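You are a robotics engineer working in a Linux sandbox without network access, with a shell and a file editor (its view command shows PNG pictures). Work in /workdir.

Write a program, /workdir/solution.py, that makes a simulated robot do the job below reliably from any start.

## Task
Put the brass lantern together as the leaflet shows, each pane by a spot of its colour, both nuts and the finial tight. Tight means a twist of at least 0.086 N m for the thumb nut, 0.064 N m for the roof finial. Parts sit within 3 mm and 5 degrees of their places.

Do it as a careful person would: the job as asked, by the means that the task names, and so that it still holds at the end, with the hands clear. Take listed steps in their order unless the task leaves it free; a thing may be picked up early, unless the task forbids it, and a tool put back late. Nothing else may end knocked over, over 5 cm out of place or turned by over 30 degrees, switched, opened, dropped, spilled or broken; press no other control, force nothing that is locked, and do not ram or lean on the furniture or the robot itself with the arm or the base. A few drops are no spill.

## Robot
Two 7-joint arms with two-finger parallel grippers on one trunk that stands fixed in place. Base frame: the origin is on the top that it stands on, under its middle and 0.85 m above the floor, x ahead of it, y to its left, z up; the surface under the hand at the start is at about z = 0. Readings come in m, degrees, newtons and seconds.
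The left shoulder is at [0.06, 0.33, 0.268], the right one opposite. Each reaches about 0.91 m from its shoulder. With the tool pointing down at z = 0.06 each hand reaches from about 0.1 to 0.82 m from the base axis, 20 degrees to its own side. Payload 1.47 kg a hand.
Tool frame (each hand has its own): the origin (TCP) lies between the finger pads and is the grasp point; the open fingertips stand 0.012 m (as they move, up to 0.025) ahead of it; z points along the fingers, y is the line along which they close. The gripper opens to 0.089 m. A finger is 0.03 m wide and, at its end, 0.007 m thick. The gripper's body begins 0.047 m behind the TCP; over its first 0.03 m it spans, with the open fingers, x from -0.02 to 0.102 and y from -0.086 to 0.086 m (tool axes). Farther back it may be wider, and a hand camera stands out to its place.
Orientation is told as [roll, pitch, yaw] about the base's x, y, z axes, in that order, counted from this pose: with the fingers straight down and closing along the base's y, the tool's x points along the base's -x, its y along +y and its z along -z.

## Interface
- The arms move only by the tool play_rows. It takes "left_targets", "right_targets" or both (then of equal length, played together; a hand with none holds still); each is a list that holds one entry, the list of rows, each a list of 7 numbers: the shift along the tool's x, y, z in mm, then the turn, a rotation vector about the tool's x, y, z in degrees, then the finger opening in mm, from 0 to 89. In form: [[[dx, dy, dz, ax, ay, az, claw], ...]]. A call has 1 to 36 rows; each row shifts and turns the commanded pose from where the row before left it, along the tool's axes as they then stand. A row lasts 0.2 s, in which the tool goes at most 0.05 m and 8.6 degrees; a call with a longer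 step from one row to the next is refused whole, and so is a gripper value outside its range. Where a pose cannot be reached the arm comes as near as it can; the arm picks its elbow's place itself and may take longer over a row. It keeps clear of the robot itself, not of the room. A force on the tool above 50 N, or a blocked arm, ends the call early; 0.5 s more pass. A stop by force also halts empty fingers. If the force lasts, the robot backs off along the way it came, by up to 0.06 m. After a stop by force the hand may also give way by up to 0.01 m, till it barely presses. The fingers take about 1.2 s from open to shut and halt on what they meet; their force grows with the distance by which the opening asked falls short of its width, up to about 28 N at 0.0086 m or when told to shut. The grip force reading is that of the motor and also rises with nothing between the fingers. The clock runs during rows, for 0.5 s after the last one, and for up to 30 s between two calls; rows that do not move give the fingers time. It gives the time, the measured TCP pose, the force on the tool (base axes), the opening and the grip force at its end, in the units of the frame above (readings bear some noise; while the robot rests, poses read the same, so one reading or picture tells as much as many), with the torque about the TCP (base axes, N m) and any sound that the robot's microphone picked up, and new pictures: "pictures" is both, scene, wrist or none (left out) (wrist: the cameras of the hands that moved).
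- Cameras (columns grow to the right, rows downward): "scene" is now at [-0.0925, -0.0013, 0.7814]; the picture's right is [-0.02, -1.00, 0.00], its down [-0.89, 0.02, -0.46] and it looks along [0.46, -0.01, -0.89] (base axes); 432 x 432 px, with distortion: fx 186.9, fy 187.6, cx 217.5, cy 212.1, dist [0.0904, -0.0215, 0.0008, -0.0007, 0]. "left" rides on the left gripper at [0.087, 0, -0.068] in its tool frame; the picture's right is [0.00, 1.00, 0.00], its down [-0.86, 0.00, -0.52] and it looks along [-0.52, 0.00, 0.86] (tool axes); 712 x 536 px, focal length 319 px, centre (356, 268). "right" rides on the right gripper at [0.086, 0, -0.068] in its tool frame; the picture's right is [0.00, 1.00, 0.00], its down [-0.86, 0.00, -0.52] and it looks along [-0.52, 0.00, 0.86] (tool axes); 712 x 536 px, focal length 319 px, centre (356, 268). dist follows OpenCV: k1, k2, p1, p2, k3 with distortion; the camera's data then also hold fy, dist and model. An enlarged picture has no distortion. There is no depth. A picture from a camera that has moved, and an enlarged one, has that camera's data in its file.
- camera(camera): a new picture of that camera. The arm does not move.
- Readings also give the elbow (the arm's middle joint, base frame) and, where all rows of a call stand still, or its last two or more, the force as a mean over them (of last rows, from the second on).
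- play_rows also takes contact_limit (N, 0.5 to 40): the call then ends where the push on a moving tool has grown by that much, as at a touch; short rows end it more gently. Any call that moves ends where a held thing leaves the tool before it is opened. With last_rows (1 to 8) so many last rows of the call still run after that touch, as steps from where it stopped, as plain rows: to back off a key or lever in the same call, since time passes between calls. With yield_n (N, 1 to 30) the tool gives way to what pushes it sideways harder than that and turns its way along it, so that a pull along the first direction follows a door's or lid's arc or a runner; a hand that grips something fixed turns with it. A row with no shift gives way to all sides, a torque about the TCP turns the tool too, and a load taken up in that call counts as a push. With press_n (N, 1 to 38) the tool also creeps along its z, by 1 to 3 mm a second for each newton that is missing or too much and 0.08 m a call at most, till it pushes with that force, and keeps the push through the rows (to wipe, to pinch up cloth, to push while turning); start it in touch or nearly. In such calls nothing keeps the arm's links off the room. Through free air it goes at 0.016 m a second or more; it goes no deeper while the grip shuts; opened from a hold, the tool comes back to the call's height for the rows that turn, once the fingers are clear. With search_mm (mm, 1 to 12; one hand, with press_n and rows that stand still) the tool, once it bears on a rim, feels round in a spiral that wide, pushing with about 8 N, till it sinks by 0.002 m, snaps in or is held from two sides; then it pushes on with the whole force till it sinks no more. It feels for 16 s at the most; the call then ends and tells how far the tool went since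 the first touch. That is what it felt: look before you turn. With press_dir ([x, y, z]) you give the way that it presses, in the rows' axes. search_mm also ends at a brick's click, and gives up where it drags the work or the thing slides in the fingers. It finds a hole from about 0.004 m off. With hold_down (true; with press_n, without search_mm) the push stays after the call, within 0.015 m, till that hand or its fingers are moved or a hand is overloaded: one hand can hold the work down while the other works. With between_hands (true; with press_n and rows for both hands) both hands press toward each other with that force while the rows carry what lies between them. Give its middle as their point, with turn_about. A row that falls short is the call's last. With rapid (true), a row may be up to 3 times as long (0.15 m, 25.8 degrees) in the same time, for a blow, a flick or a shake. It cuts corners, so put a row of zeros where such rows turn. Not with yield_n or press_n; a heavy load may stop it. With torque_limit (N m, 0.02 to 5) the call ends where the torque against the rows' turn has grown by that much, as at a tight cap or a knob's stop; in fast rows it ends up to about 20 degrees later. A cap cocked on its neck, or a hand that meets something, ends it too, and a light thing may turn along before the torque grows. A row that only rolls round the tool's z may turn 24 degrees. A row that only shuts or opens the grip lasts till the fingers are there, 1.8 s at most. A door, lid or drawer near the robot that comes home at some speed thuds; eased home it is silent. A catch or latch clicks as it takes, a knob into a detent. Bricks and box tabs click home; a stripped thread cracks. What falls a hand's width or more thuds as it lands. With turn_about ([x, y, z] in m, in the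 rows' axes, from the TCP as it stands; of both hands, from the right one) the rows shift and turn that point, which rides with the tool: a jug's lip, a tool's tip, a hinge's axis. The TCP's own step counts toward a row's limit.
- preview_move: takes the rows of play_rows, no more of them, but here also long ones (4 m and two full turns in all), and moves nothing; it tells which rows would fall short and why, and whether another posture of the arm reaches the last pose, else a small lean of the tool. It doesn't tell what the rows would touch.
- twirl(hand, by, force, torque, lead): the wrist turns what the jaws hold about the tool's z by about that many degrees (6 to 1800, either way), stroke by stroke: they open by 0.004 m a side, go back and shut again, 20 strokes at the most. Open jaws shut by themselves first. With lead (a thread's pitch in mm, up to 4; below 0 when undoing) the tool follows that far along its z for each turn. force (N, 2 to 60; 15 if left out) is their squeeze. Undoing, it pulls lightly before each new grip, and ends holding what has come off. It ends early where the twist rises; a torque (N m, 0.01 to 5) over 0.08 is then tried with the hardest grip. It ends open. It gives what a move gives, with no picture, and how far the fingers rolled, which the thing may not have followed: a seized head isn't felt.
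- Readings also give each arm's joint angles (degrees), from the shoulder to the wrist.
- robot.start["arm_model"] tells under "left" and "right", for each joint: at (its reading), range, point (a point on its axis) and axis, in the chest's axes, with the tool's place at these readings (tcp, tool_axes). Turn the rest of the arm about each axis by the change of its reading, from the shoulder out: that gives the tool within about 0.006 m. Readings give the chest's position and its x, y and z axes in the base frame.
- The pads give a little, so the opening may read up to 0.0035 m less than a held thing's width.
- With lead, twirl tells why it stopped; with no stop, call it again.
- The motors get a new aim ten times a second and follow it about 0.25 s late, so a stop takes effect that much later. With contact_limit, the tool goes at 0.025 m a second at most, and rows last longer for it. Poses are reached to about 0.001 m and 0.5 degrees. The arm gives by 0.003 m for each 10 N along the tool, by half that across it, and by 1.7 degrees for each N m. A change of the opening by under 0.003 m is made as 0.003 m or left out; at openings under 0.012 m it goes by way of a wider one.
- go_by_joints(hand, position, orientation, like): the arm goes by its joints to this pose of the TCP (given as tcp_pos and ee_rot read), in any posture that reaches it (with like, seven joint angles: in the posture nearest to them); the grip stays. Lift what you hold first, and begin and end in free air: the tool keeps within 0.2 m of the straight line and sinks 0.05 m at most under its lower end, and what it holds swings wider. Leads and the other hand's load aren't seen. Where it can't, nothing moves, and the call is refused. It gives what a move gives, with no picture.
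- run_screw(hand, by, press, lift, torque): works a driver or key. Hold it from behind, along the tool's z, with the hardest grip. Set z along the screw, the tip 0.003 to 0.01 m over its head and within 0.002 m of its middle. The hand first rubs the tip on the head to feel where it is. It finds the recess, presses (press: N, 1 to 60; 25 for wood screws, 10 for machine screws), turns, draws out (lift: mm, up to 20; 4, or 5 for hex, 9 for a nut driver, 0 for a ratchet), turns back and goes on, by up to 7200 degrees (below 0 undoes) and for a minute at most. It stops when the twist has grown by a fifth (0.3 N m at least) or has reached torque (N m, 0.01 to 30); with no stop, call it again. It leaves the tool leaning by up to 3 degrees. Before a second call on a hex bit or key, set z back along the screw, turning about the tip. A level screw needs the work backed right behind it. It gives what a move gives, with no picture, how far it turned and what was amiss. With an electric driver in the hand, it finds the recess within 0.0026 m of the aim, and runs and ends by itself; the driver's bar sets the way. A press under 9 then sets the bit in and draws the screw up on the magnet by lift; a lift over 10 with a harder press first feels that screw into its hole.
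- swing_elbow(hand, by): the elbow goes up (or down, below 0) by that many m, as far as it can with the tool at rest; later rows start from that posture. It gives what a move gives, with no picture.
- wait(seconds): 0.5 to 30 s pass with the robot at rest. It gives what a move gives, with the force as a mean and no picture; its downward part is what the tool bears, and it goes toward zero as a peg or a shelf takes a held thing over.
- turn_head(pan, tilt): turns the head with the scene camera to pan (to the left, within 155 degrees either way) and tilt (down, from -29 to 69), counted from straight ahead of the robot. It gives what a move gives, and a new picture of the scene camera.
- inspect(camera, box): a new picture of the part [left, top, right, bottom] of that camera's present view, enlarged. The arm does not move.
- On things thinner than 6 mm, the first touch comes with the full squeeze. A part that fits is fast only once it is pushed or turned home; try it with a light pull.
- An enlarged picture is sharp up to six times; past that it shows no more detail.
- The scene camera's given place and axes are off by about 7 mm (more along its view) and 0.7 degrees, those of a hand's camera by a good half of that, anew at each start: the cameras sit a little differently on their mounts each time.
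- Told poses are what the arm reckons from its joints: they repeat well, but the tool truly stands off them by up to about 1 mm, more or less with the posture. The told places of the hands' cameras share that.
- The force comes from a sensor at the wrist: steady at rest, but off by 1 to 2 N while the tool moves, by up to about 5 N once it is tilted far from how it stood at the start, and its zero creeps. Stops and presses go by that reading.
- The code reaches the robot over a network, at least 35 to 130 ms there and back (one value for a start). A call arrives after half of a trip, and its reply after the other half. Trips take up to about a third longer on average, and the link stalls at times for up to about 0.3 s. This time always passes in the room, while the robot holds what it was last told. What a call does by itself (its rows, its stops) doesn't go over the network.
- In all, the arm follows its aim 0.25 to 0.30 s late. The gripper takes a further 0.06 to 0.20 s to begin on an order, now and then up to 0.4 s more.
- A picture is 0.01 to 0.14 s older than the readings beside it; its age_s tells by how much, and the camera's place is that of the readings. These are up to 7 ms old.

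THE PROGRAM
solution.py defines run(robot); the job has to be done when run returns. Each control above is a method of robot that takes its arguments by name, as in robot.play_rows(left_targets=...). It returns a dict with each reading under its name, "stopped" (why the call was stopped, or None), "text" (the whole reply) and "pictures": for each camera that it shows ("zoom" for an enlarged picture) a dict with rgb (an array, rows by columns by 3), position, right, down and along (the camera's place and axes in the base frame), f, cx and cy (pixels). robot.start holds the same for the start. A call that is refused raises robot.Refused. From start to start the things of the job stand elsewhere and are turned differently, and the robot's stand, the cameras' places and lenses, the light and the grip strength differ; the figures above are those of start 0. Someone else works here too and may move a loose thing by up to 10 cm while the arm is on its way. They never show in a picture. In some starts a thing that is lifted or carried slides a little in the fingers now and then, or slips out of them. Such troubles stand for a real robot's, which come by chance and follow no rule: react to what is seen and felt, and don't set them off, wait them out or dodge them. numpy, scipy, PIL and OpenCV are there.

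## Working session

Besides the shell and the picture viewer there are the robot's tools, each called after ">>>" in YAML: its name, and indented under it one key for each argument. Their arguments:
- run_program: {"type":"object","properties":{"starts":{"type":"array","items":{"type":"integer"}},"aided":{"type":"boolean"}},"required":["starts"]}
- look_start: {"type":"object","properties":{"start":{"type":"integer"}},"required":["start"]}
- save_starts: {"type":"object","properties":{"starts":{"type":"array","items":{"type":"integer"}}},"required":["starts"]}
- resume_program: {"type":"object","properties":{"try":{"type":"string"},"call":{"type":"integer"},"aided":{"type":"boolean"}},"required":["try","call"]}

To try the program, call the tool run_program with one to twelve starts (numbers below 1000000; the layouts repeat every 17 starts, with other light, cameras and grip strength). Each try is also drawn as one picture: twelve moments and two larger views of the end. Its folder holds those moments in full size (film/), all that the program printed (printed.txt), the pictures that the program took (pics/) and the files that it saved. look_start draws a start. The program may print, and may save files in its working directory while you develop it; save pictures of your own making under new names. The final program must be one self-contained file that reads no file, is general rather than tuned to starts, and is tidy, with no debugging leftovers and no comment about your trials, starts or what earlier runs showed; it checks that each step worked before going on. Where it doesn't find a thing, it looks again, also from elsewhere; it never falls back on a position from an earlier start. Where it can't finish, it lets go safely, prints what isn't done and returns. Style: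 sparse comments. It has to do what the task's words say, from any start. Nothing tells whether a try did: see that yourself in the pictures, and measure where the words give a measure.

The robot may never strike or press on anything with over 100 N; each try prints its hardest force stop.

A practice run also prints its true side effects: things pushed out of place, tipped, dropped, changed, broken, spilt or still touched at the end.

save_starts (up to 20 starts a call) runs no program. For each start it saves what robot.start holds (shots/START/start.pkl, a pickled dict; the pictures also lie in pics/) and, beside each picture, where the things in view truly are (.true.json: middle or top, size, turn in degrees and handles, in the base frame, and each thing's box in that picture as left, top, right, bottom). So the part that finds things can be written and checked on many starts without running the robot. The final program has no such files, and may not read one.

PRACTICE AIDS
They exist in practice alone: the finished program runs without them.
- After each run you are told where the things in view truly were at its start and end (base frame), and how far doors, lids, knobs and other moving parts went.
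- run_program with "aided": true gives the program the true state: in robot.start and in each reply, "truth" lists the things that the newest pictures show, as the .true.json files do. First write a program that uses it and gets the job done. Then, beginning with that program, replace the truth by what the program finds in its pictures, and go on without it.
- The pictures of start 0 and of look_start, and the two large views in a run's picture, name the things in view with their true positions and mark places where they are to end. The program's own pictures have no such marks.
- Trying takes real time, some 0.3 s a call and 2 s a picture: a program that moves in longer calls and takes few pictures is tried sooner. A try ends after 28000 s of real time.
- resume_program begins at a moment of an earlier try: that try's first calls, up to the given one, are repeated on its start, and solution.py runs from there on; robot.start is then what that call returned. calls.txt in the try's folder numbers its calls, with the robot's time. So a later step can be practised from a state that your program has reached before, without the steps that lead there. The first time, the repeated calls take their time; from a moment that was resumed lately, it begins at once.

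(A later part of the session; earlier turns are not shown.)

```bash
cd /workdir/dev; cat plan.py t_plan.py t_why.py dbg.py full.sh res.sh build.py
```

```text
from arm import *

# ---------------------------------------------------------------- planning

STANDOFF, LIFT = .045, .02
CLUTTER = .085
RELEASE = 7 * MM
FAR_LIMIT = .125
SLOPES = -50, -30, -15, 0, 10, 15, 20, 30, 35, 45, 55, 70
ROLLS = 0, -12, 12, -24, 24, -35, 35
SLACKS = (6, 0), (3.5, 2)


class Grasp:
    """A tool pose in a part's frame; one that can stand the part up leans to its top by `slope` degrees."""

    def __init__(self, pose, width, cost=0., slack=7, slope=None, roll=0):
        self.pose, self.width, self.cost, self.opening = pose, width, cost, width + 2 * slack * MM
        self.slope, self.roll = slope, roll


@functools.cache
def top_grasps(kind):
    if kind is CROWN:
        places = [side(k) @ shift(PANE_CIRCLE) @ spin(a) for k in range(6) for a in (90, -90)]
    elif kind is BASE:
        places = [corner(k) @ spin(a) for k in (0, 3) for a in (90, -90)]
    else:
        places = [spin(a) for a in range(0, 360, 180 if kind in PANES.values() else 15)]
    back = shift(z=-fingertip(kind.width - 2 * MM))
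    return [Grasp(P @ shift(z=kind.tip + PAD * np.sin(np.radians(abs(tilt)))) @ frame(turn([0, 1, 0], tilt) @ DOWN) @ back,
                  kind.width, cost + abs(tilt) / 10, slack)
            for P in places for tilt in (0, 10, -10, 16, -16, 25, -25) if abs(tilt) <= kind.tilt
            for slack, cost in ((7, 0), (3.5, 2))]


def deepest(T, pose, pads, board):
    """A grasp pushed on along the fingers as far as the ground allows."""
    corners = apply(pose @ T, pads)
    return T @ shift(z=min(((corners[:, 2] - board.level(corners, MM)).min() - 1.5 * MM) / -(pose @ T)[2, 2], .012))


def side_grasps(kind, pose, board):
    """Grasps across a round part at this pose, which has its x axis as high as can be."""
    grasps, reach = [], fingertip(kind.width)
    line, rolls = np.outer(np.arange(*kind.band, MM), UP), ROLLS if abs(pose[2, 2]) < .98 else range(0, 360, 30)
    for slope, roll, (slack, extra) in itertools.product(SLOPES, rolls, SLACKS):
        R = turn(UP, roll) @ turn([0, 1, 0], -90 - slope)
        if (pose[:3, :3] @ R)[2, 2] > -.72:
            continue
        pads = np.vstack([hand_shape(round(kind.width / MM + 2 * gap), 2).points for gap in (0, slack)])
        lean, options = turn([0, 1, 0], -lean_for(kind, slope)) @ turn(UP, -roll), []
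        for along in np.arange(-.01, kind.height + .02, MM):
            T = deepest(frame(R, (0, 0, along)) @ shift(z=-reach), pose, pads, board)
            x, _, z = apply(inv(T), line).T
            touched = line[(np.abs(x) < PAD - MM) & (z < reach - 1.5 * MM), 2]
            if len(touched) > 5:
                stands = (apply(T, pads) @ lean[2]).min() > (kind.shape.points @ lean[2]).min() + 2.5 * MM
                stands = stands and slope + kind.lean > 30
                options.append((not stands, abs(touched.mean() - kind.band.mean()) / .01 + 8 / len(touched), along, T))
        extra += 6 * abs(pose[2, :3] @ R[:, 1])
        for lies, cost, _, T in [min(options), options[0], options[-1]] if options else []:
            grasps += [Grasp(T @ spin(flip), kind.width, cost + extra, slack,
                             None if lies or flip and slope < 50 else slope, roll) for flip in (0, 180)]
    return grasps


def end_grasps(kind, pose, board):
    """Grasps from end to end of a lying part, for places that leave no room beside it."""
    grasps, reach = [], fingertip(kind.height)
    for roll, aside, skew, (slack, extra) in itertools.product(ROLLS[:5], (0, -8, 8, -13, 13), (0, -10, 10), SLACKS):
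        pads = np.vstack([hand_shape(round(kind.height / MM + 2 * gap), 2).points for gap in (0, slack)])
        T = frame(turn(UP, roll) @ turn([0, 1, 0], -90), kind.middle) @ spin(90 + skew) @ shift(aside * MM, 0, -reach)
        T = deepest(T, pose, pads, board)
        if kind is not CANDLE and apply(inv(T), kind.middle)[2] < reach - 3 * MM:
            cost = 2 + extra + (abs(roll) + abs(aside) + abs(skew)) / 10
            grasps += [Grasp(T @ spin(flip), kind.height, cost, slack, None, roll) for flip in (0, 180)]
    return grasps


def lean_for(kind, slope):
    """Tilt at which a part held from the side is set down, so that the hand stays clear of the ground."""
    return np.clip(35 - slope, 0, kind.lean)


def clearance(T, width, points):
    """Least gap between the points and the hand on its way along its z axis to T."""
    p = apply(inv(T), points)
    p = p[(np.abs(p[:, :2]) < .19).all(1) & (p[:, 2] < .1)]
    p[:, 1] = np.abs(p[:, 1])
    low, high = hand_blocks(width).transpose(1, 0, 2)
    low[:, 2], high[0, 2] = -1, high[0, 2] - 4 * MM
    p, low, high = (a.astype(np.float32).T for a in (p, low, high))
    gaps = np.maximum(low[..., None] - p[:, None], p[:, None] - high[..., None]).clip(0)
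    return np.sqrt((gaps ** 2).sum(0).min(initial=1))


class Planner:
    """Finds an arm, a grasp and a goal for one part, clear of the obstacle points."""

    def __init__(self, arms, board, obstacles, shunned, hang=0.):
        self.arms, self.board, self.obstacles, self.shunned = arms, board, obstacles, shunned
        self.height = obstacles[:, 2].max() + .055 + max(hang, .035)
        self.tree = cKDTree(obstacles)
        self.feet = np.vstack([np.linspace(arm.shoulder * [1, 1, 0], arm.shoulder, 14) for arm in arms])
        self.known = {}

    def beyond(self, points):
        """How far points reach past the board's far edge and past its ends, where the counter is crowded."""
        x, y, _ = apply(inv(self.board.pose), points).T
        return x - self.board.half[0], np.abs(y) - self.board.half[1]

    def hand_cost(self, T, width, opening):
        key = (T[:3] + 1e-6).round(4).tobytes(), opening
            corners = np.vstack([apply(T, hand_shape(round(w / MM)).points) for w in (width, opening)])
            cost, (far, aside) = np.inf, self.beyond(corners)
            if (corners[:, 2] - self.board.level(corners, 0)).min() > .5 * MM and far.max() < FAR_LIMIT:
                close = self.obstacles[self.tree.query_ball_point(apply(T, [.02, 0, -.06]), .17)]
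                gap = min(clearance(T, opening, close), clearance(T, opening, self.feet) - .06)
                if gap > 1.5 * MM:
                    cost = (4 * max(1 - gap / .015, 0) ** 2 + max(far.max() + .01, 0) / .012
                            + np.minimum(aside - .08, CLUTTER - corners[:, 2]).clip(0).max() / .01)
            self.known[key] = cost

    def room(self, arm, T, joints):
        links = arm.links(joints)
        far, aside = self.beyond(links)
        gaps = [links[:, 2] - np.interp(aside, [0, .05], [BOARD_TOP, CLUTTER]), self.tree.query(links[3:])[0],
                np.interp(links[:, 2], [.17, .27], [.055, FAR_LIMIT]) - far]
        return min(min(map(np.min, gaps)) - LINK, arm.room(T, joints))

    def reach(self, arm, T):
        """Cost of having this arm at T, and the step by which it rises from there."""
        key = (T[:3] + 1e-6).round(4).tobytes(), arm
            self.known[key], back = (np.inf, None), T @ shift(z=-STANDOFF)
            low = arm.solve(T)
            if low is not None and self.room(arm, T, low) > 0 and (middle := arm.solve(back, low)) is not None:
                postures = [(T, low), (back, middle)]
                postures += [arm.way_up(P, joints, self.height) for P, joints in postures]
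                if all(postures) and (gap := min(self.room(arm, *posture) for posture in postures)) > 0:
                    cost = (3 * max(1 - gap / .03, 0) + ((np.linalg.norm((T[:3, 3] - arm.shoulder)[:2]) - .38) / .2) ** 2
                            + abs(low[4]) / 2 + 3 * max(abs(low[6]) - 2.5, 0)
                            + sum(4 for other, P in self.shunned if other is arm and near(P, T, .02, 20)))
                    self.known[key] = cost, (postures[2][0] - T)[:3, 3]

    def goal(self, arm, grasp, goals, limit=np.inf):
        """Cost and index of the cheapest of the (cost, pose of the part) goals."""
        choice = None
        for index, (cost, pose) in enumerate(goals):
            T = pose @ grasp.pose
            if cost < limit:
                cost += self.hand_cost(T, grasp.width, grasp.width + RELEASE)
            if cost < limit:
                cost += self.reach(arm, T)[0]
            if cost < limit:
                limit, choice = cost, index
        return limit, choice

    def pick(self, part, grasps, goals, busy):
        """The cheapest (arm, grasp, index of one of goals(grasp)), or None."""
        cloud, order = part.cloud[::4] + [0, 0, LIFT], itertools.count()
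        picks = [(grasp.cost + self.hand_cost(part.pose @ grasp.pose, grasp.width, grasp.opening) + .5 * (arm is not busy),
                  next(order), arm, grasp, False) for grasp in grasps for arm in self.arms]
        heapq.heapify(picks)
        least, choice = np.inf, None
        while picks and picks[0][0] + 1.5 < least:
            cost, _, arm, grasp, reached = heapq.heappop(picks)
            if not reached:
                more, step = self.reach(arm, part.pose @ grasp.pose)
                if more < np.inf and min(self.tree.query(cloud + step * share, distance_upper_bound=.01)[0].min()
                                         for share in np.linspace(.07, 1, 12)) > 4 * MM:
                    heapq.heappush(picks, (cost + more, next(order), arm, grasp, True))
                continue
            rest, index = self.goal(arm, grasp, goals(grasp), least - cost)
            if index is not None:
                least, choice = cost + rest, (arm, grasp, index)
        return choice

    def access(self, T, width):
        """Cost of taking a part with the hand at T."""
        return self.hand_cost(T, width, width + .012) + min(self.reach(arm, T)[0] for arm in self.arms)

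    def spots(self, origin, reserved, room=.035, count=14):
        """Free places on the board as (cost, point), the roomy and near ones first."""
        x, y = (np.arange(.03 - half, half - .029, .01) for half in self.board.half)
        points = apply(self.board.pose, [(a, b, BOARD_TOP) for a in x for b in y])
        taken = np.vstack([self.obstacles[self.obstacles[:, 2] > BOARD_TOP + MM], *reserved])
        free = cKDTree(taken[:, :2]).query(points[:, :2])[0]
        cost = np.linalg.norm(points - origin, axis=1) / .3 + 3 * np.maximum(1 - (free - room) / .04, 0)
        cost += np.where(free > room, 0, np.inf) + np.maximum(.05 - self.board.inside(points), 0) / .02
        found = []
        while len(found) < count and cost.min() < np.inf:
            found.append((cost.min(), points[cost.argmin()]))
            cost[np.linalg.norm(points - found[-1][1], axis=1) < .03] = np.inf
        return found
from dbg import *
import job as J
from job import *
class Fake:
    Refused=Exception; start=None
OUT=[]
def lg(*a,**k):
    if a[0]=='plan seat':
        if VERB or a[-1]>1 or a[1] in('nut','finial'): OUT.append('%s:%s%s'%(a[1],a[2][0],'/%.0f'%a[-1] if a[-1]>1 else ''))
    elif a[0]=='plan move': OUT.append('MOVE(%s %s %s z%.2f->%.0f,%.0f %s)'%(a[1],a[2][0],a[3],a[4][2],*a[5][:2]*1e3,'up' if a[6][2]>.7 else 'lie'))
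    elif a[0]=='plan base': OUT.append('BASE(%s %.0f,%.0f)'%(a[1][0],*a[2][:2]*1e3))
builtins.log=lg; VERB=0
def pick(self,arm,part,grasp,views=()): self.busy=arm; return Load(arm,part,grasp)
def insert(self,load,seat,entry): p=load.part; p.seat=seat; p.pose=self.base.pose@seat; p.tight=True
def set_down(self,load,goal):
    part=load.part
    if .8 < goal[2, 2] < .999 and part.kind.lean: goal = self.board.rest(part.kind, align(goal[:3, 2], UP) @ goal[:3, :3], goal[:2, 3])
    part.pose = canonical(part.kind, goal)
Job.pick=pick; Job.insert=Job.screw_on=insert; Job.set_down=set_down; Job.examine=lambda s,p:[]; Job.sight_lantern=Job.search=Job.overview=lambda *a:None
J.PATIENCE=4
for f in sys.argv[1:]:
    job=load(Fake(),'states/state%04d.pkl'%int(f) if f.isdigit() else f); OUT.clear(); t=time.process_time()
    job.parts=[p for p in job.parts if p.pose is not None]
    job.assemble(); print(f,'%.0fs'%(time.process_time()-t),' '.join(OUT),[p.kind.name for p in job.unfinished()] or '',flush=True)
from dbg import *
from job import *
def why(job,part,gs,without=()):
    pl=job.planner(part,*without)
    for g in gs:
        T=part.pose@g.pose
        corners = np.vstack([apply(T, hand_shape(round(w / MM)).points) for w in (g.width, g.opening)])
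        o=[]
        for a in job.arms:
            low=a.solve(T); high=None if low is None else a.solve(raised(T,pl.height-T[2,3]),low)
            o.append('nolow' if low is None else 'nohigh' if high is None else '%.1f idle %.3f'%(pl.arm_cost(a,T),pl.idle[a].query(np.vstack([a.links(low),a.links(high)]))[0].min()))
        print(g.slope,T[:3,2].round(2),T[:3,0].round(1),'gr %.1f obs %.1f trunk %.1f far %.3f'%(1e3*(corners[:, 2] - pl.board.level(corners, 0)).min(),1e3*clearance(T,g.opening,pl.obstacles),1e3*clearance(T,g.opening,pl.trunk),pl.beyond(corners)),o)
class Fake:
    Refused=Exception; start=None
if __name__=='__main__':
    job=load(Fake(),'states/state0001.pkl'); panes=[p for p in job.parts if p.kind in PANES.values()]
    part=min(panes,key=lambda p:p.pose[0,3]+p.pose[1,3]); print(part.pose[:3,3],part.pose[:3,2])
    part.kind.tilt=25
    why(job,part,[g for g in top_grasps(part.kind) if g.opening<.012],panes)
"""dev harness: logging, overlays, state saving for resume"""
import os; os.environ['OMP_NUM_THREADS']='1'
import sys,time,pickle,builtins,traceback
import numpy as np, cv2
cv2.setNumThreads(1)
np.set_printoptions(precision=4,suppress=True,linewidth=200)
ST=dict(n=0,calls=0,t=0)
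def fmt(a):
    if isinstance(a,(float,np.floating)): return '%.4g'%a
    if isinstance(a,np.ndarray): return '['+' '.join('%.4f'%x if np.abs(a).max()<1 and len(a)<4 else '%.1f'%x for x in a.ravel())+']'
    if isinstance(a,list): return '['+' '.join(fmt(x) for x in a)+']'
    return str(a)
def pack(v): return dict(rgb=cv2.imencode('.png',v.rgb)[1],told=v.told,pose=v.pose,f=v.f,centre=v.centre,white=v.white,hand=v.hand)
def log(*a,show=None,views=None):
    tag=''
    if a==('SAVE',): return save(JOB[0])
    if views: return pickle.dump(dict(views=[pack(v) for v in views]),open('views%04d.pkl'%ST['calls'],'wb'))
    if show:
        from vis import apply
        view,shape,T=show; im=(255*(view.rgb/255.)**.8).astype(np.uint8); p,_=view.outline(shape,T,500)
        for x,y in view.project(apply(T,p)): cv2.circle(im,(int(round(x)),int(round(y))),0 if len(p)>300 else 1,(0,255,255),-1)
        pickle.dump(dict(views=[pack(view)],T=T,what=a[:2],before=ST.get('before')),open('o%03d.pkl'%(ST['n']+1),'wb'))
        ST['n']+=1; tag='#%d'%ST['n']; cv2.imwrite('o%03d.jpg'%ST['n'],im[...,::-1],[1,88])
    print('%d/%.0f'%(ST['calls'],ST['t']),*map(fmt,a),tag,flush=True)
builtins.log=log
class Proxy:
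    def __init__(s,r): s._r=r; s.start=r.start; s.Refused=r.Refused
    def __getattr__(s,n):
        f=getattr(s._r,n)
        def g(**k):
            ST['calls']+=1; r=f(**k); ST['t']=r.get('t',ST['t'])
            if r.get('stopped') and n!='twirl' and 'changed by as much as was asked' not in r['stopped']: log('  stop',n,r['stopped'][:150].replace('the force on the tool changed by as much as was asked; the commanded pose now lies on the row','TOUCH|').split('|')[0])
            for key in r:
                if 'sound' in key or 'heard' in key: log('  sound',r[key])
            return r
        return g
import job as J
_view=J.Arm.view
def view(self,box):
    v=_view(self,box); v.white=self.white; v.hand=(round(self.width*1000),self.pose); return v
J.Arm.view=view
def load_views(f):
    out=[]
    D=pickle.load(open(f,'rb'))
    for d in D['views'] if isinstance(D,dict) else D:
        if d['rgb'].ndim<3: d['rgb']=cv2.imdecode(d['rgb'],1)
        T=d['told']; v=J.View(dict(rgb=d['rgb'],right=T[:3,0],down=T[:3,1],along=T[:3,2],position=T[:3,3],f=d['f'],cx=d['centre'][0]+.5,cy=d['centre'][1]+.5),blockers=[(J.hand_shape(d['hand'][0],6),d['hand'][1])])
        v.pose=d['pose']; v.masks=J.paints(v,d["white"]); v.white=d["white"]; v.hand=d["hand"]; out.append(v)
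    return out
_zoom=J.Arm.zoom
def zoom(self,*a):
    ST['before']=[(p.kind.name,p.pose,p.seat) for p in JOB[0].parts]; return _zoom(self,*a)
J.Arm.zoom=zoom
JOB=[None]; _init=J.Job.__init__
def init(self,r): _init(self,r); JOB[0]=self
J.Job.__init__=init
KINDS=[J.BASE,J.ROOF,J.CROWN,*J.SMALL]
def save(job):
    d=dict(ST=dict(ST),start=job.arms[0].robot.start,job={k:v for k,v in job.__dict__.items() if k not in('arms','parts','base','busy','shunned','load','lookouts','intent')},busy=job.arms.index(job.busy) if job.busy else None,
      parts=[{k:v for k,v in p.__dict__.items() if k!='kind'} for p in job.parts],arms=[{k:v for k,v in a.__dict__.items() if k!='robot'} for a in job.arms])
    pickle.dump(d,open('state%04d.pkl'%ST['calls'],'wb')); print('S%d'%ST['calls'],end=' ')
def load(robot,f):
    d=pickle.load(open(f,'rb')); ST.update(d['ST']); now=robot.start; robot.start=d['start']; job=J.Job(robot); job.__dict__.update(d["job"])
    for p,x in zip(job.parts,d['parts']): p.__dict__.update(x)
    for a,x in zip(job.arms,d['arms']): a.__dict__.update(x)
    job.busy=None if d['busy'] is None else job.arms[d['busy']]
    return job
#!/bin/bash
cat > /workdir/solution.py <<EOT
import sys; sys.path.insert(0,'/workdir/dev')
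from dbg import *
def run(robot):
    try: J.run(Proxy(robot))
    except Exception: print(traceback.format_exc()[-700:])
EOT
#!/bin/bash
# res.sh TRY CALL [python line]: writes a solution.py that resumes from a saved state
cat > /workdir/solution.py <<EOT
import sys; sys.path.insert(0,'/workdir/dev')
from dbg import *
def run(robot):
    job=load(Proxy(robot),'/workdir/runs/$1/state%04d.pkl'%$2)
    try:
        ${3:-pass}
        job.assemble()
    except Exception: print(traceback.format_exc()[-500:])
EOT
"""build.py: concatenates the modules into /workdir/solution.py without the dev logging"""
import re,ast,sys
HEAD='''"""Assembles the brass lantern: base, cup, candle, columns, crown, panes, roof, thumb nuts and finial.

The hand cameras find each part by its colour and measure it by fitting its edges. Every part is measured again in the
hand and over its seat, and is lowered by touch. After a setback the whole board is looked over anew.
"""
'''
out=[]
for m in 'vis parts find arm plan job'.split():
    s=open('/workdir/dev/%s.py'%m).read()
    s=re.sub(r'^from (vis|parts|find|arm|plan) import \*\n','',s,flags=re.M)
    s=re.sub(r'^ *(log\(|find\.log).*\n','',s,flags=re.M)
    out.append(s.strip('\n'))
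text=HEAD+'\n\n\n'.join(out)+'\n'
ast.parse(text)
open(sys.argv[1] if len(sys.argv)>1 else '/workdir/solution.py','w').write(text)
print(len(text.splitlines()),'lines; longest',max(map(len,text.splitlines())))
```

```bash
cd /workdir/dev; sed -n 1,330p job.py
```

```text
from plan import *

# ---------------------------------------------------------------- the job

OVERVIEW = [136, 0, 576, 331]
LOOKOUTS = [[(.36, .32, 12, 20), (.29, .08, 180, 10)], [(.29, .3, 180, 10), (.36, .1, 0, 20)]]
STEPS = [[CUP], [CANDLE], [COLUMN], [CROWN], PANES.values(), [ROOF], [NUT], [FINIAL]]
HOVER, AHEAD = .02, .47
PATIENCE = 9


class Part:
    def __init__(self, kind):
        self.kind, self.pose, self.seat, self.rank = kind, None, None, 0
        self.handled = self.tight = False

    @property
    def cloud(self):
        return apply(self.pose, self.kind.shape.cloud)


class Load:
    """A part in a hand."""

    def __init__(self, arm, part, grasp):
        self.arm, self.part, self.grasp, self.origin, self.held = arm, part, grasp, part.pose, inv(grasp.pose)

    def hand_at(self, pose):
        return pose @ inv(self.held)


def canonical(kind, T):
    """The same placement, with a reversible part's top up and a round part's x axis as high as can be."""
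    if kind.reversible and T[2, 2] < 0:
        T = T @ shift(z=kind.height) @ frame(DOWN)
    return T if kind.symmetry else T @ spin(heading(T[2]))


class Job:
    def __init__(self, robot):
        self.arms = [Arm(robot, 'left'), Arm(robot, 'right')]
        self.parts = [Part(kind) for kind in KIT]
        self.base = self.parts[0]
        self.base.seat = np.eye(4)
        self.board, self.busy, self.colours = None, None, None
        self.fixtures, self.shunned, self.intent, self.load = np.zeros((0, 3)), [], None, None
        self.lookouts = itertools.cycle(LOOKOUTS)

    # ---- what is known

    def solids(self, *but):
        return [(p.kind.shape, p.pose) for p in self.parts if p.pose is not None and p not in but]

    def obstacles(self, *but):
        return np.vstack([self.fixtures, *(apply(T, shape.cloud) for shape, T in self.solids(*but))])

    def seated(self, *kinds):
        return [p for p in self.parts if p.seat is not None and (p.kind in kinds or not kinds)]

    def movable(self):
        return [p for p in self.parts if p.pose is not None and p.seat is None and not p.kind.symmetry]

    def move_lantern(self, part, pose):
        for p in self.seated():
            p.pose = pose @ inv(part.seat) @ p.seat

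    # ---- moving about

    def travel(self, arm, T, load=np.zeros((0, 3))):
        """Take the hand, and the load points that ride with it, over everything to T."""
        self.employ(arm)
        body = np.vstack([hand_shape(round(arm.width / MM)).points, (.06, 0, -.3), load])
        ceiling = self.obstacles()[:, 2].max(initial=.13) + .025
        wall = self.board.pose[0, 3] + self.board.half[0] + .09 if self.board else AHEAD

        def extent(P, way):
            along = P[:3, 2] @ way
            return P[:3, 3] @ way + (body[:, 2] * along + np.hypot(*body.T[:2]) * np.sqrt(max(1 - along ** 2, 0))).max()

        def aloft(P):
            return shift(min(wall - extent(P, [1, 0, 0]), 0), 0, max(ceiling + extent(P, -UP), 0)) @ P

        joints = arm.solve(T)
        top = None if joints is None else arm.way_up(T, joints, aloft(T)[2, 3])
        if not top or (last := arm.solve(aloft(top[0]), top[1])) is None:
            raise OutOfReach('the place is out of reach')
        arm.rise(aloft(arm.aim)[2, 3])
        with contextlib.suppress(OutOfReach):
            arm.line(aloft(arm.aim))
        for joints in np.linspace(arm.joints, last, int(np.abs(last - arm.joints)[:6].max() / .6) + 2)[1:-1]:
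            with contextlib.suppress(OutOfReach):
                arm.jump(aloft(arm.forward(joints)[0]), joints)
        arm.jump(aloft(top[0]), last)
        if not arm.line(top[0], T, pace=.005, touch=TOUCH):
            raise Setback('something is in the way')

    def employ(self, arm):
        """Get the other arm out of this one's way."""
        if self.busy not in (arm, None):
            self.rest(self.busy)
        self.busy = arm

    def rest(self, arm):
        self.busy = None
        self.travel(arm, arm.rest)
        self.busy = None

    # ---- looking

    def overview(self):
        views, places = [], next(self.lookouts)
        for arm in self.arms:
            for x, y, yaw, pitch in places:
                self.travel(arm, frame(tool_axes(yaw * arm.side, pitch), (x, y * arm.side, .335)))
                views.append(arm.view(OVERVIEW))
                views[-1].arm = arm
        return views

    def calibrate(self, arm):
        """Work out how the hand's camera sits, from views of the base all round."""
        base, views = self.base, []
        for yaw, height in ((20, .27), (110, .21), (200, .27), (290, .21)):
            R = tool_axes(arm.side * (yaw - 30))
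            self.travel(arm, frame(R, np.r_[base.pose[:2, 3], height] - .03 * R[:, 0]))
            views.append(arm.zoom(base.cloud, 2 * MM))
        for reach in (10 * MM, 2 * MM):
            fits = [fit(BASE.shape, base.pose, [view], spread(6, 2), reach, self.solids(base)) for view in views]
            seen = [inv(view.pose) @ f.pose for view, f in zip(views, fits)]

            def misfit(x):
                mount, pose = twist(x[:6]), base.pose @ twist(x[6:])
                points = apply(pose, BASE.shape.cloud)
                return np.concatenate([x[:6] / spread(4, .5), [(self.board.level(points) - points[:, 2]).max() / (.2 * MM)],
                                       *(untwist(inv(pose) @ view.told @ mount @ T) / spread(.5, .15)
                                         for view, T in zip(views, seen))])
            result = least_squares(misfit, np.zeros(12), x_scale=MM)
            arm.mount, base.pose = twist(result.x[:6]), base.pose @ twist(result.x[6:])
            for view in views:
                view.pose = view.told @ arm.mount
        log('calib', arm.name, result.x[:6] / spread(1, 1), base.pose[:3, 3], [round(f.share, 2) for f in fits], np.abs(result.fun).max())
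        if np.abs(result.fun).max() > 6 or min(f.share for f in fits) < .35:
            raise Setback('the base did not stay in place')
        base.pose = sixth(BASE, base.pose, views)

    def zone(self, margin):
        """The cells of the grid in which to look: on the board and round it, but for the robot's feet."""
        feet = [np.linalg.norm(GRID - arm.shoulder[:2], axis=2) > .075 for arm in self.arms]
        return np.all([*feet, self.board.inside(np.dstack([GRID, GRID[..., 0]])) > -margin], axis=0)

    def still_there(self, kind, pose, views, others):
        """The pose at which these views show a thing, if that is about where it was."""
        T, share, _ = refine(kind, [pose], views, others, self.board.level, 4 * kind.large)
        match = agreement(kind, T, views, [evidence(view, kind.paint, others) for view in views])
        return T if share * match > .2 and near(T @ shift(*kind.middle), pose @ shift(*kind.middle), .01) else None

    def search(self, views):
        """Check everything against these views and look for what is not where it was."""
        log('views', views=views)
        solids = [placed(solid, part.seat) for part in self.seated() for solid in part.kind.shape.solids]
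        yaw = heading(self.base.pose[:3, 0])
        lantern = Kind('lantern', solids, [[turn(UP, yaw + a) for a in range(-30, 31, 6)]], symmetry=180)
        for part in self.parts:
            if part.pose is not None and part.seat is None:
                if self.still_there(part.kind, part.pose, views, self.solids(part)) is None:
                    part.pose = None
        loose = self.solids(*self.seated())
        T = self.still_there(lantern, self.base.pose, views, loose)
        for _, T in [(lantern, T)] if T is not None else find([lantern], views, self.board, loose, self.zone(.1)):
            if not near(T, self.base.pose, 3 * MM, 2):
                log('lantern moved', T[:3, 3], heading(T[:3, 0]) - yaw)
                self.move_lantern(self.base, T)
        lost = [part for part in self.parts if part.pose is None]
        for kind, T in find([part.kind for part in lost], views, self.board, self.solids(), self.zone(.18)):
            next(p for p in lost if p.kind is kind and p.pose is None).pose = canonical(kind, T)
        log('search', [(p.kind.name, None if p.pose is None else (apply(p.pose, p.kind.middle).round(3).tolist(), round(angle(p.pose[:3, 2], UP)), round(heading(p.pose[:3, 0])))) for p in lost if len(lost) < 9 or p.pose is None or p.pose[2, 2] < .995])

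    def look_into_lantern(self, part):
        """See whether a lost part has dropped into a seat."""
        arm, kind, views = min(self.arms, key=lambda a: abs(a.shoulder[1] - self.base.pose[1, 3])), part.kind, []
        for yaw in (90, 210):
            R = tool_axes(yaw * arm.side)
            self.travel(arm, frame(R, np.r_[self.base.pose[:2, 3], .26] - .03 * R[:, 0]))
            views.append(self.sight_lantern(arm))
        proud, fits = THREAD * (kind in TORQUES), []
        for seat, _ in self.seats(kind):
            prior = spread((1, 1, .7 + proud / MM), 1)
            fits.append((fit(kind.shape, self.base.pose @ seat @ shift(z=proud), views, prior, 3 * MM, self.solids()), seat))
        found, seat = max(fits, key=lambda pair: pair[0].share)
        log('into', kind.name, [f.share for f, _ in fits], show=(views[0], kind.shape, found.pose))
        if found.share > .42:
            part.pose, part.seat = found.pose, seat

    def take_stock(self):
        self.put_back()
        self.search(self.overview())
        step = next(step for step in STEPS if self.unfinished()[0].kind in step)
        for part in self.parts:
            if part.pose is None and part.kind in step and part.handled:
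                self.look_into_lantern(part)

    def get_ready(self):
        for arm in self.arms:
            self.rest(arm)
        views = self.overview()
        self.board = Board(views)
        found = find([BASE], views[1::2], self.board, [], self.zone(.08))
        if not found:
            raise Setback('the base is nowhere to be seen')
        self.base.pose = found[0][1]
        for arm in self.arms[::-1]:
            self.calibrate(arm)
        for view in views:
            view.pose = view.told @ view.arm.mount
        self.board = Board(views)
        self.search(views)
        self.colours = self.spot_colours(views)
        self.fixtures = self.find_fixtures()
        log('board', self.board.pose[:2, 3], self.board.half, self.colours)

    def spot_colours(self, views):
        """The colour of the spot by each side of the base; facing sides share one."""
        votes = np.zeros((3, 3))
        for k, view in itertools.product(range(6), views):
            points = apply(self.base.pose @ side(k) @ shift(SPOT_CIRCLE), circle(4, 16)[0])
            x, y = view.project(points[view.shows(points)]).round().astype(int).T
            votes[k % 3] += [view.masks[colour][y, x].sum() for colour in COLOURS]
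        order = max(itertools.permutations(range(3)), key=lambda order: votes[range(3), order].sum())
        return [COLOURS[i] for i in order] * 2

    def find_fixtures(self):
        """Points of the board's rim, of the racks under the panes and of the rails under the crown."""
        corners = self.board.half * [[1, 1], [1, -1], [-1, -1], [-1, 1], [1, 1]]
        rim = np.vstack([np.linspace(a, b, 150) for a, b in zip(corners, corners[1:])])
        points = [apply(self.board.pose, np.c_[rim, np.full(len(rim), BOARD_TOP - 2 * MM)])]
        for part in self.parts:
            if part.pose is not None and part.kind in PANES.values():
                points.append(apply(part.pose, RACK.cloud))
            if part.pose is not None and part.kind is CROWN:
                points.append(apply(frame(self.board.pose[:3, :3], part.pose[:3, 3]), RAILS.cloud))
        return np.vstack(points)

    def sight(self, arm, part, views=()):
        """Measure a loose part anew from where the hand is; returns the view."""
        view, others = arm.zoom(part.cloud), self.solids(part)
        T, share, _ = refine(part.kind, [part.pose], [view, *views], others, self.board.level, 5)
        if racked(part.kind, T):
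            T = pane_ends(part.kind, T, view, spread((8, .01, .01), .01), foot=False)
        match = agreement(part.kind, T, [view], [evidence(view, part.kind.paint, others)])
        log('sight', part.kind.name, apply(T, part.kind.middle), 'd', apply(T, part.kind.middle) - apply(part.pose, part.kind.middle), 'tilt', angle(T[:3, 2], UP), share, match, show=(view, part.kind.shape, T))
        if share * (1 + match) < .55:
            raise Setback(f'the {part.kind.name} is not where it was')
        part.pose = T
        return view

    def sight_lantern(self, arm, blockers=()):
        """Measure the lantern anew by its uppermost large part."""
        anchor = [p for kind in (BASE, CROWN, ROOF) for p in self.seated(kind)][-1]
        view = arm.zoom(anchor.cloud, 2 * MM)

        def measure(step):
            return fit(anchor.kind.shape, anchor.pose @ step, [view], spread((4, 4, 1), (.2, .2, 2)), 5 * MM,
                       [*self.solids(anchor), *blockers])

        T, share, _ = found = measure(np.eye(4))
        if share < .45:
            steps = [shift(x * MM, y * MM) @ spin(a) for x in (-4, 4) for y in (-4, 4) for a in (-6, 0, 6)]
            T, share, _ = best([found, *map(measure, steps)])
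        log('lantern', anchor.kind.name, T[:3, 3], 'd', untwist(inv(anchor.pose) @ T) / spread(1, 1), share, show=(view, anchor.kind.shape, T))
        if share < .35:
            raise Setback('the lantern is not where it was')
        self.move_lantern(anchor, T)
        return view

    def sight_hold(self, load):
        """Measure how a part sits in the hand, in which it may have slid; returns whether that could be told."""
        arm, kind, pads = load.arm, load.part.kind, shift(z=.015)
        T, prior = arm.pose @ load.held, spread((2, .7, 2), (3, 3, 2) if kind.large else (.7, 3, .5))
        view = arm.zoom(apply(T, kind.shape.cloud), 6 * MM)
        if kind in PANES.values():
            T, prior = pane_ends(kind, T, view, spread((3, .01, 3), (.01, 3, .01))), spread((.01, 1, .01), (.4, .01, .4))

        def measure(step):
            start = arm.pose @ pads @ step @ inv(arm.pose @ pads) @ T
            return fit(kind.shape, start, [view], prior, 3 * MM, pivot=inv(start) @ arm.pose @ pads)

        found = measure(np.eye(4))
        if found.share < .55 and kind not in PANES.values():
            down, axis = -arm.pose[2, :3], [0, 0, 1] if kind is BASE else [0, 1, 0]
            steps = [frame(turn(axis, a), down * by * MM) for by in (0, 5, 10, 15) for a in (0, -7, 7)]
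            found = best([found, *map(measure, steps[1:])])
        log('hold', kind.name, untwist(inv(arm.pose) @ found.pose @ load.grasp.pose) / spread(1, 1), found.share, arm.width, show=(view, kind.shape, found.pose))
        if found.share > .25:
            load.held = inv(arm.pose) @ found.pose
        return found.share > .25

    def sight_stud(self, load, top):
        """The pose at the tip of a threaded rod, measured past the part in the hand."""
        arm = load.arm
        view = arm.zoom(apply(top, STUD.points))
        T, share, _ = fit(STUD, top, [view], spread((2, 2, .3), .01), 3 * MM, [(load.part.kind.shape, arm.pose @ load.held)])
        log('stud', (T - top)[:3, 3] / MM, share, show=(view, STUD, T))
        return T if share > .3 else top

    # ---- handling

    def reach(self, arm, part, grasp, views=()):
        """Bring the open fingers round a part."""
        self.employ(arm)
        arm.fingers(grasp.opening)
        self.intent = arm, (planned := part.pose @ grasp.pose)
        self.travel(arm, planned @ shift(z=-STANDOFF))
        self.sight(arm, part, views)
        if not part.kind.symmetry:
            part.pose = part.pose @ spin(heading((inv(part.pose) @ planned)[:3, 1]) - heading(grasp.pose[:3, 1]))
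        T = part.pose @ grasp.pose
        if not near(T, planned, .015, 15):
            raise Setback(f'the {part.kind.name} lies otherwise than it seemed')
        arm.line(T @ shift(z=5 * MM - STANDOFF), pace=.01)
        if not arm.line(T, pace=.004, touch=TOUCH) and not near(arm.pose, T, 3 * MM):
            raise Setback(f'the hand met something above the {part.kind.name}')

    def pick(self, arm, part, grasp, views=()):
        self.reach(arm, part, grasp, views)
        arm.fingers(SHUT)
        log('grip', part.kind.name, arm.width, untwist(inv(part.pose @ grasp.pose) @ arm.pose) / spread(1, 1))
        if not max(grasp.width - 5 * MM, .4 * MM) < arm.width < grasp.width + 2.5 * MM:
            self.let_go(arm, max(arm.width, grasp.width))
            raise Setback(f'the fingers missed the {part.kind.name}')
        self.load, arm.holding, part.handled = Load(arm, part, grasp), grasp.width, True
        if part is not self.base:
```

```bash
cd /workdir/dev; sed -n 331,640p job.py
```

```text
            part.pose = None
        arm.line(shift(z=LIFT) @ arm.aim, pace=.008)
        return self.load

    def carry(self, load, goal):
        if load.part is self.base:
            load.arm.line(load.hand_at(goal), pace=.01)
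        else:
            self.travel(load.arm, load.hand_at(goal), apply(load.held, load.part.kind.shape.points))

    def let_go(self, arm, width):
        self.load = None
        arm.fingers(width + RELEASE)
        with contextlib.suppress(OutOfReach):
            arm.line(arm.aim @ shift(z=-STANDOFF), pace=.01)

    def lower(self, load, goal, entry):
        """Come down onto the goal from `entry` above it, giving way to the side; returns how far short it stopped."""
        arm, T = load.arm, load.hand_at(goal)
        arm.line(shift(z=entry + 8 * MM) @ T, shift(z=entry + 4 * MM) @ T, pace=.006)
        weight = arm.force
        for _ in range(5):
            arm.line(shift(z=-4 * MM) @ T, pace=.003, touch=TOUCH)
            short, push = arm.pose[2, 3] - T[2, 3], arm.force - weight
            log('lowered', untwist(inv(T) @ arm.pose)[:3] / MM, short / MM, push)
            if short < 2.5 * MM or np.linalg.norm(push[:2]) < max(push[2] / 5, .7) or push[2] > 2 * TOUCH:
                break
            step = shift(*unit(push[:2]) * .6 * MM)
            T = step @ T
            arm.line(step @ arm.aim)
        return short

    def set_down(self, load, goal):
        part, self.intent = load.part, (load.arm, goal @ load.grasp.pose)
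        self.carry(load, shift(z=LIFT if part is self.base else .035) @ goal)
        entry = .016 if not self.sight_hold(load) or part.kind in PANES.values() else 4 * MM
        if self.lower(load, goal, entry) > max(entry, 6 * MM):
            raise Setback(f'there is no room for the {part.kind.name}')
        if .8 < goal[2, 2] < .999 and part.kind.lean:
            goal = self.board.rest(part.kind, align(goal[:3, 2], UP) @ goal[:3, :3], goal[:2, 3])
        part.pose = canonical(part.kind, goal)
        self.let_go(load.arm, load.grasp.width)

    def aim(self, load, seat, entry):
        """Bring a part over its seat and measure both."""
        arm, kind = load.arm, load.part.kind
        above = shift(z=entry + HOVER) @ self.base.pose @ seat
        self.intent = arm, self.base.pose @ seat @ load.grasp.pose
        if kind is ROOF:
            aside = shift(*load.hand_at(above)[:3, 0] * -.1) @ above
            self.carry(load, shift(z=.1) @ aside)
            self.sight_lantern(arm, [(ROOF.shape, arm.pose @ load.held)])
            arm.line(load.hand_at(aside), load.hand_at(above), pace=.015)
        else:
            self.carry(load, shift(*(above - self.base.pose)[:2, 3] * .5 * (kind in PANES.values())) @ above)
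        if not self.sight_hold(load):
            raise Setback(f'the {kind.name} has shifted in the fingers')
        if kind is not ROOF:
            arm.line(load.hand_at(above), pace=.01)
            self.sight_lantern(arm, [(kind.shape, arm.pose @ load.held)] * (kind in TORQUES))

    def insert(self, load, seat, entry):
        arm, part = load.arm, load.part
        for x, y in ((0, 0), (0, 0), (1, 0), (-1, 0), (0, 1), (0, -1)):
            self.aim(load, seat, entry)
            if self.lower(load, self.base.pose @ seat @ shift(x * MM, y * MM), entry) < 3 * MM:
                part.pose, part.seat = self.base.pose @ seat, seat
                return self.let_go(arm, load.grasp.width)
            arm.line(load.hand_at(shift(z=entry + HOVER) @ self.base.pose @ seat), pace=.008)
        raise Setback(f'the {part.kind.name} does not go in')

    def screw_on(self, load, seat, entry):
        """Feel a nut onto its rod, take it again squarely and tighten it."""
        arm, part = load.arm, load.part
        for _ in range(3):
            self.aim(load, seat, entry)
            top = self.sight_stud(load, self.base.pose @ seat @ shift(z=entry))
            goal, slide = shift(z=THREAD - entry) @ top, entry - THREAD
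            short = self.lower(load, goal, slide)
            if short > slide / 3:
                reply = arm.play([np.zeros(6)] * 5, press_n=6, search_mm=4)
                short = (arm.pose @ load.held - goal)[2, 3] - told(reply, 'sank') * 2 * MM
                log('feel', short / MM, reply.get(f'the {arm.name} tool went since the first touch'))
            if -THREAD < short < slide / 3:
                part.pose, part.seat, self.load = frame(goal[:3, :3], (arm.pose @ load.held)[:3, 3]), seat, None
                arm.fingers(load.grasp.opening)
                arm.line(part.pose @ load.grasp.pose, pace=.002)
                return self.tighten(arm, part)
            arm.line(load.hand_at(shift(z=HOVER) @ top), pace=.008)
        raise Setback(f'the {part.kind.name} does not go onto its thread')

    def tighten(self, arm, part):
        """Twirl the nut between the open fingers till it is tight, and see that it is down on its seat."""
        kind = part.kind
        for _ in range(4):
            reply = arm.call('twirl', hand=arm.name, by=900, force=15, torque=TORQUES[kind], lead=PITCH)
            log('twirl', arm.pose[:3, 3], arm.width, {k: v for k, v in reply.items() if not k.startswith(('left', 'right', 'chest', 'head', 'text', 'pict'))})
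            if reply['stopped']:
                break
        part.pose = frame(part.pose[:3, :3], np.r_[arm.pose[:2, 3], (self.base.pose @ part.seat)[2, 3]])
        self.let_go(arm, kind.width + 4 * MM)
        view = arm.zoom(part.cloud)
        T, share, _ = fit(kind.shape, part.pose, [view], spread((.7, .7, 4), .5), 5 * MM)
        log('tight', (T - part.pose)[:3, 3] / MM, share, show=(view, kind.shape, T))
        if not told(reply, 'torque asked') or share < .3 or T[2, 3] - part.pose[2, 3] > 3 * MM:
            raise Setback(f'the {kind.name} is not tight')
        part.tight = True

    # ---- deciding

    def seats(self, kind):
        """The free seats for a kind in the base's frame, each with the height above it at which it is entered."""
        if kind is COLUMN:
            seats = [(corner(k) @ shift(z=FLOOR), (ROD_TOP if k % 3 == 0 else SHORT_ROD_TOP) - FLOOR) for k in range(6)]
        elif kind is NUT:
            seats = [(corner(k) @ shift(z=ROOF_SEAT + ROOF_PLATE), ROD_TOP - ROOF_SEAT - ROOF_PLATE) for k in (0, 3)]
        elif kind in PANES.values():
            seats = [(side(k) @ shift(PANE_CIRCLE, 0, FLOOR) @ spin(90), ROOF_SEAT - FLOOR)
                     for k in range(6) if self.colours[k] == kind.paint]
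        else:
            z, top = {CUP: (FLOOR, FLOOR + 6 * MM), CANDLE: (FLOOR + 3.5 * MM, FLOOR + CUP.height),
                      CROWN: (CROWN_SEAT, ROD_TOP), ROOF: (ROOF_SEAT, ROD_TOP),
                      FINIAL: (ROOF_SEAT + NECK_TOP, ROOF_SEAT + STUD_TOP)}[kind]
            seats = [(shift(z=z), top - z)]
        return [(T, entry) for T, entry in seats if all(apart(T, p.seat)[0] > .01 for p in self.seated(kind))]

    def planner(self, *without):
        return Planner(self.arms, self.board, self.obstacles(*without), self.shunned, without[0].kind.tip if without else 0)

    def examine(self, part):
        """Close views of both ends of a part that does not stand upright."""
        if part.pose[2, 2] > .98:
            return []
        middle, planner = apply(part.pose, part.kind.middle), self.planner()
        screens = np.vstack([apply(T, shape.triangles) for shape, T in self.solids(part)
                             if shape is BASE.shape or near(T, part.pose, .2)])
        options = []
        for arm, yaw, (pitch, aside) in itertools.product(self.arms, range(0, 360, 30), ((0, 0), (0, .05), (-15, .02))):
            R = tool_axes(yaw, pitch)
            T = frame(R, np.r_[middle[:2], planner.height] + aside * unit(R[:, 0] * [1, 1, 0]))
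            eye = (T @ arm.camera)[:3, 3]
            cost = planner.hand_cost(T, arm.width, arm.width) + planner.reach(arm, T)[0] + (arm is not self.busy)
            options.append((cost + 10 * (hidden(eye, part.cloud[::5], screens).mean() + aside), arm, T, eye - middle))
        views, axis = [], unit(part.pose[:3, 0 if part.pose[2, 2] < -.98 else 2] * [1, 1, 0])
        for end in (axis, -axis):
            _, arm, T, _ = min(options, key=lambda o: o[0] + 12 * max(.35 - unit(o[3]) @ end, 0))
            self.intent = arm, T
            self.travel(arm, T)
            views.append(self.sight(arm, part, views))
        part.pose = canonical(part.kind, part.pose)
        return views

    def advance(self, part):
        """Bring a part to its seat, or else into a better position for that."""
        kind, views = part.kind, self.examine(part)
        if part.seat is None:
            seats = [(T @ spin(a), entry) for T, entry in self.seats(kind) for a in range(0, 360, kind.symmetry or 15)]
        else:
            seats = [(inv(self.base.pose) @ part.pose, 0)]
        goals = [(0, self.base.pose @ T) for T, _ in seats]
        choice = part.pose[2, 2] > .7 and self.planner(part).pick(part, top_grasps(kind), lambda _: goals, self.busy)
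        if not choice:
            return self.reposition(part, views)
        arm, grasp, index = choice
        log('plan seat', kind.name, arm.name, heading(-(part.pose @ grasp.pose)[:3, 0]), heading(-(goals[index][1] @ grasp.pose)[:3, 0]), 'tilt', angle(grasp.pose[:3, 2], -UP))
        if part.seat is None:
            (self.screw_on if kind in TORQUES else self.insert)(self.pick(arm, part, grasp, views), *seats[index])
        else:
            self.reach(arm, part, grasp)
            self.tighten(arm, part)

    def reposition(self, part, views, reserved=()):
        """Stand a part in a free place away from the reserved points, or else lay it where it can be stood up."""
        kind, planner = part.kind, self.planner(part)
        spots = [(cost + min(planner.access(frame(tool_axes(a), point + .03 * UP), kind.width) for a in range(0, 360, 90)),
                  point) for cost, point in planner.spots(part.pose[:3, 3], reserved)]

        def standing(grasp):
            R = np.eye(3) if grasp.slope is None else turn(grasp.pose[:3, 1], -lean_for(kind, grasp.slope))
            return [(cost, shift(*(point - [0, 0, (kind.shape.points @ R[2]).min()])) @ spin(a) @ frame(R))
                    for cost, point in spots for a in range(0, 360, 20)]

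        @functools.cache
        def lying():
            hand = shift(.03, 0, kind.height) @ frame(turn([0, 1, 0], -125))
            return [(cost + planner.access(T @ hand, kind.width), T) for cost, point in spots for a in range(0, 360, 30)
                    for T in [self.board.rest(kind, turn(UP, a) @ turn([0, 1, 0], -90), point[:2])]]

        def ways():
            if kind.symmetry or part.seat is not None:
                return
            if part.pose[2, 2] > .98:
                yield top_grasps(kind), standing
            grasps = side_grasps(kind, part.pose, self.board)
            yield [g for g in grasps if g.slope is not None], standing
            if part.pose[2, 2] < .98:
                yield (grasps + end_grasps(kind, part.pose, self.board),
                       lambda grasp: [(cost, T @ spin(-grasp.roll)) for cost, T in lying()])

        for grasps, goals in ways():
            if choice := planner.pick(part, grasps, goals, self.busy):
                arm, grasp, index = choice
                log('plan move', kind.name, arm.name, grasp.slope, (part.pose @ grasp.pose)[:3, 2], goals(grasp)[index][1][:3, 3], goals(grasp)[index][1][:3, 2])
                part.rank -= .1
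                return self.set_down(self.pick(arm, part, grasp, views), goals(grasp)[index][1])
        neighbours = [p for p in self.movable() if p.kind is not kind and near(p.pose, part.pose, .13)]
        if neighbours and not reserved:
            nearest = min(neighbours, key=lambda p: apart(p.pose, part.pose)[0])
            return self.reposition(nearest, self.examine(nearest), [circle(r, 0)[0] + part.pose[:3, 3] for r in (50, 100)])
        part.rank += 1
        raise Setback(f'there is no way to take the {kind.name}')

    def settle_base(self):
        """Move the base, or a part in its way, so that it comes to stand flat in the middle of the board."""
        base, R = self.base, align(self.base.pose[:3, 2], UP) @ self.base.pose[:3, :3]
        fixed = self.obstacles(base, *self.movable())
        fixed, sites = cKDTree(fixed[fixed[:, 2] > BOARD_TOP + MM, :2]), []
        along = apply(inv(self.board.pose), base.pose[:3, 3])[1]
        for x, y in itertools.product((-.02, 0, .02), np.arange(-.15, .15, .005)):
            goal = frame(R, apply(self.board.pose, (x, along + y, BOARD_TOP)))
            swept = np.vstack([circle(r, 0, 36)[0] + point for r in (30, 60, 81)
                               for point in np.linspace(base.pose[:3, 3], goal[:3, 3], 8)[2:]])
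            gap, tree = fixed.query(apply(goal, BASE.shape.cloud)[:, :2])[0].min(), cKDTree(swept[:, :2])
            blockers = [p for p in self.movable() if tree.query(p.cloud[:, :2])[0].min() < .012]
            cost = len(blockers) + 3 * max(1 - gap / .04, 0) + abs(y) / .1 + abs(x) / .04
            cost += 20 * (gap < .008) + 10 * (fixed.query(swept[:, :2])[0].min() < 2 * MM)
            sites.append((cost, goal, swept, blockers))
        _, goal, swept, blockers = min(sites, key=lambda site: site[0])
        if blockers:
            return self.reposition(blockers[0], self.examine(blockers[0]), [swept])
        choice = self.planner(base).pick(base, top_grasps(BASE), lambda _: [(0, goal)], self.busy)
        if not choice:
            base.rank += 1
            raise Setback('there is no way to take the base')
        log('plan base', choice[0].name, goal[:3, 3])
        self.set_down(self.pick(choice[0], base, choice[1]), goal)
        self.sight_lantern(choice[0])

    def base_unsteady(self):
        pose = self.base.pose
        return len(self.seated()) == 1 and self.base.rank < 2 and (
            self.board.inside(pose[:3, 3]) < .075 or angle(pose[:3, 2], UP) > 2.5)

    def unfinished(self):
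        """The parts still to be fitted, in the leaflet's order."""
        def rank(part):
            remote = min(np.linalg.norm((part.pose[:3, 3] - arm.shoulder)[:2]) for arm in self.arms) \
                if part.pose is not None else 0
            return part.seat is None, part.rank, -remote
        return [part for step in STEPS for part in sorted((p for p in self.parts if p.kind in step), key=rank)
                if part.seat is None or part.kind in TORQUES and not part.tight]

    def put_back(self):
        load = self.load
        if load and load.arm.holding:
            self.set_down(load, load.origin)
        self.load = None

    def assemble(self):
        setbacks, shaken = 0, False
        while self.unfinished() and setbacks < PATIENCE:
            try:
                part, self.intent = self.unfinished()[0], None
                if self.colours is None:
                    self.get_ready()
                elif shaken:
                    self.take_stock()
                elif self.base_unsteady():
                    self.settle_base()
                elif part.pose is None:
                    raise Setback(f'the {part.kind.name} is nowhere to be seen')
                else:
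                    self.advance(part)
                shaken = False
                log('SAVE')
            except Setback as trouble:
                print(f'setback: {trouble}')
                setbacks, shaken = setbacks + 1, True
                self.shunned += [self.intent] if self.intent else []

    def withdraw(self):
        """Put down what is still held and take the hands away."""
        for step in (self.put_back, *(functools.partial(self.rest, arm) for arm in self.arms if arm is self.busy)):
            try:
                step()
            except Setback as trouble:
                print(f'setback: {trouble}')


def run(robot):
    job = Job(robot)
    job.assemble()
    job.withdraw()
    left = [part.kind.name for part in job.unfinished()]
    print('not done: ' + ', '.join(left) if left else 'the lantern is together')
```

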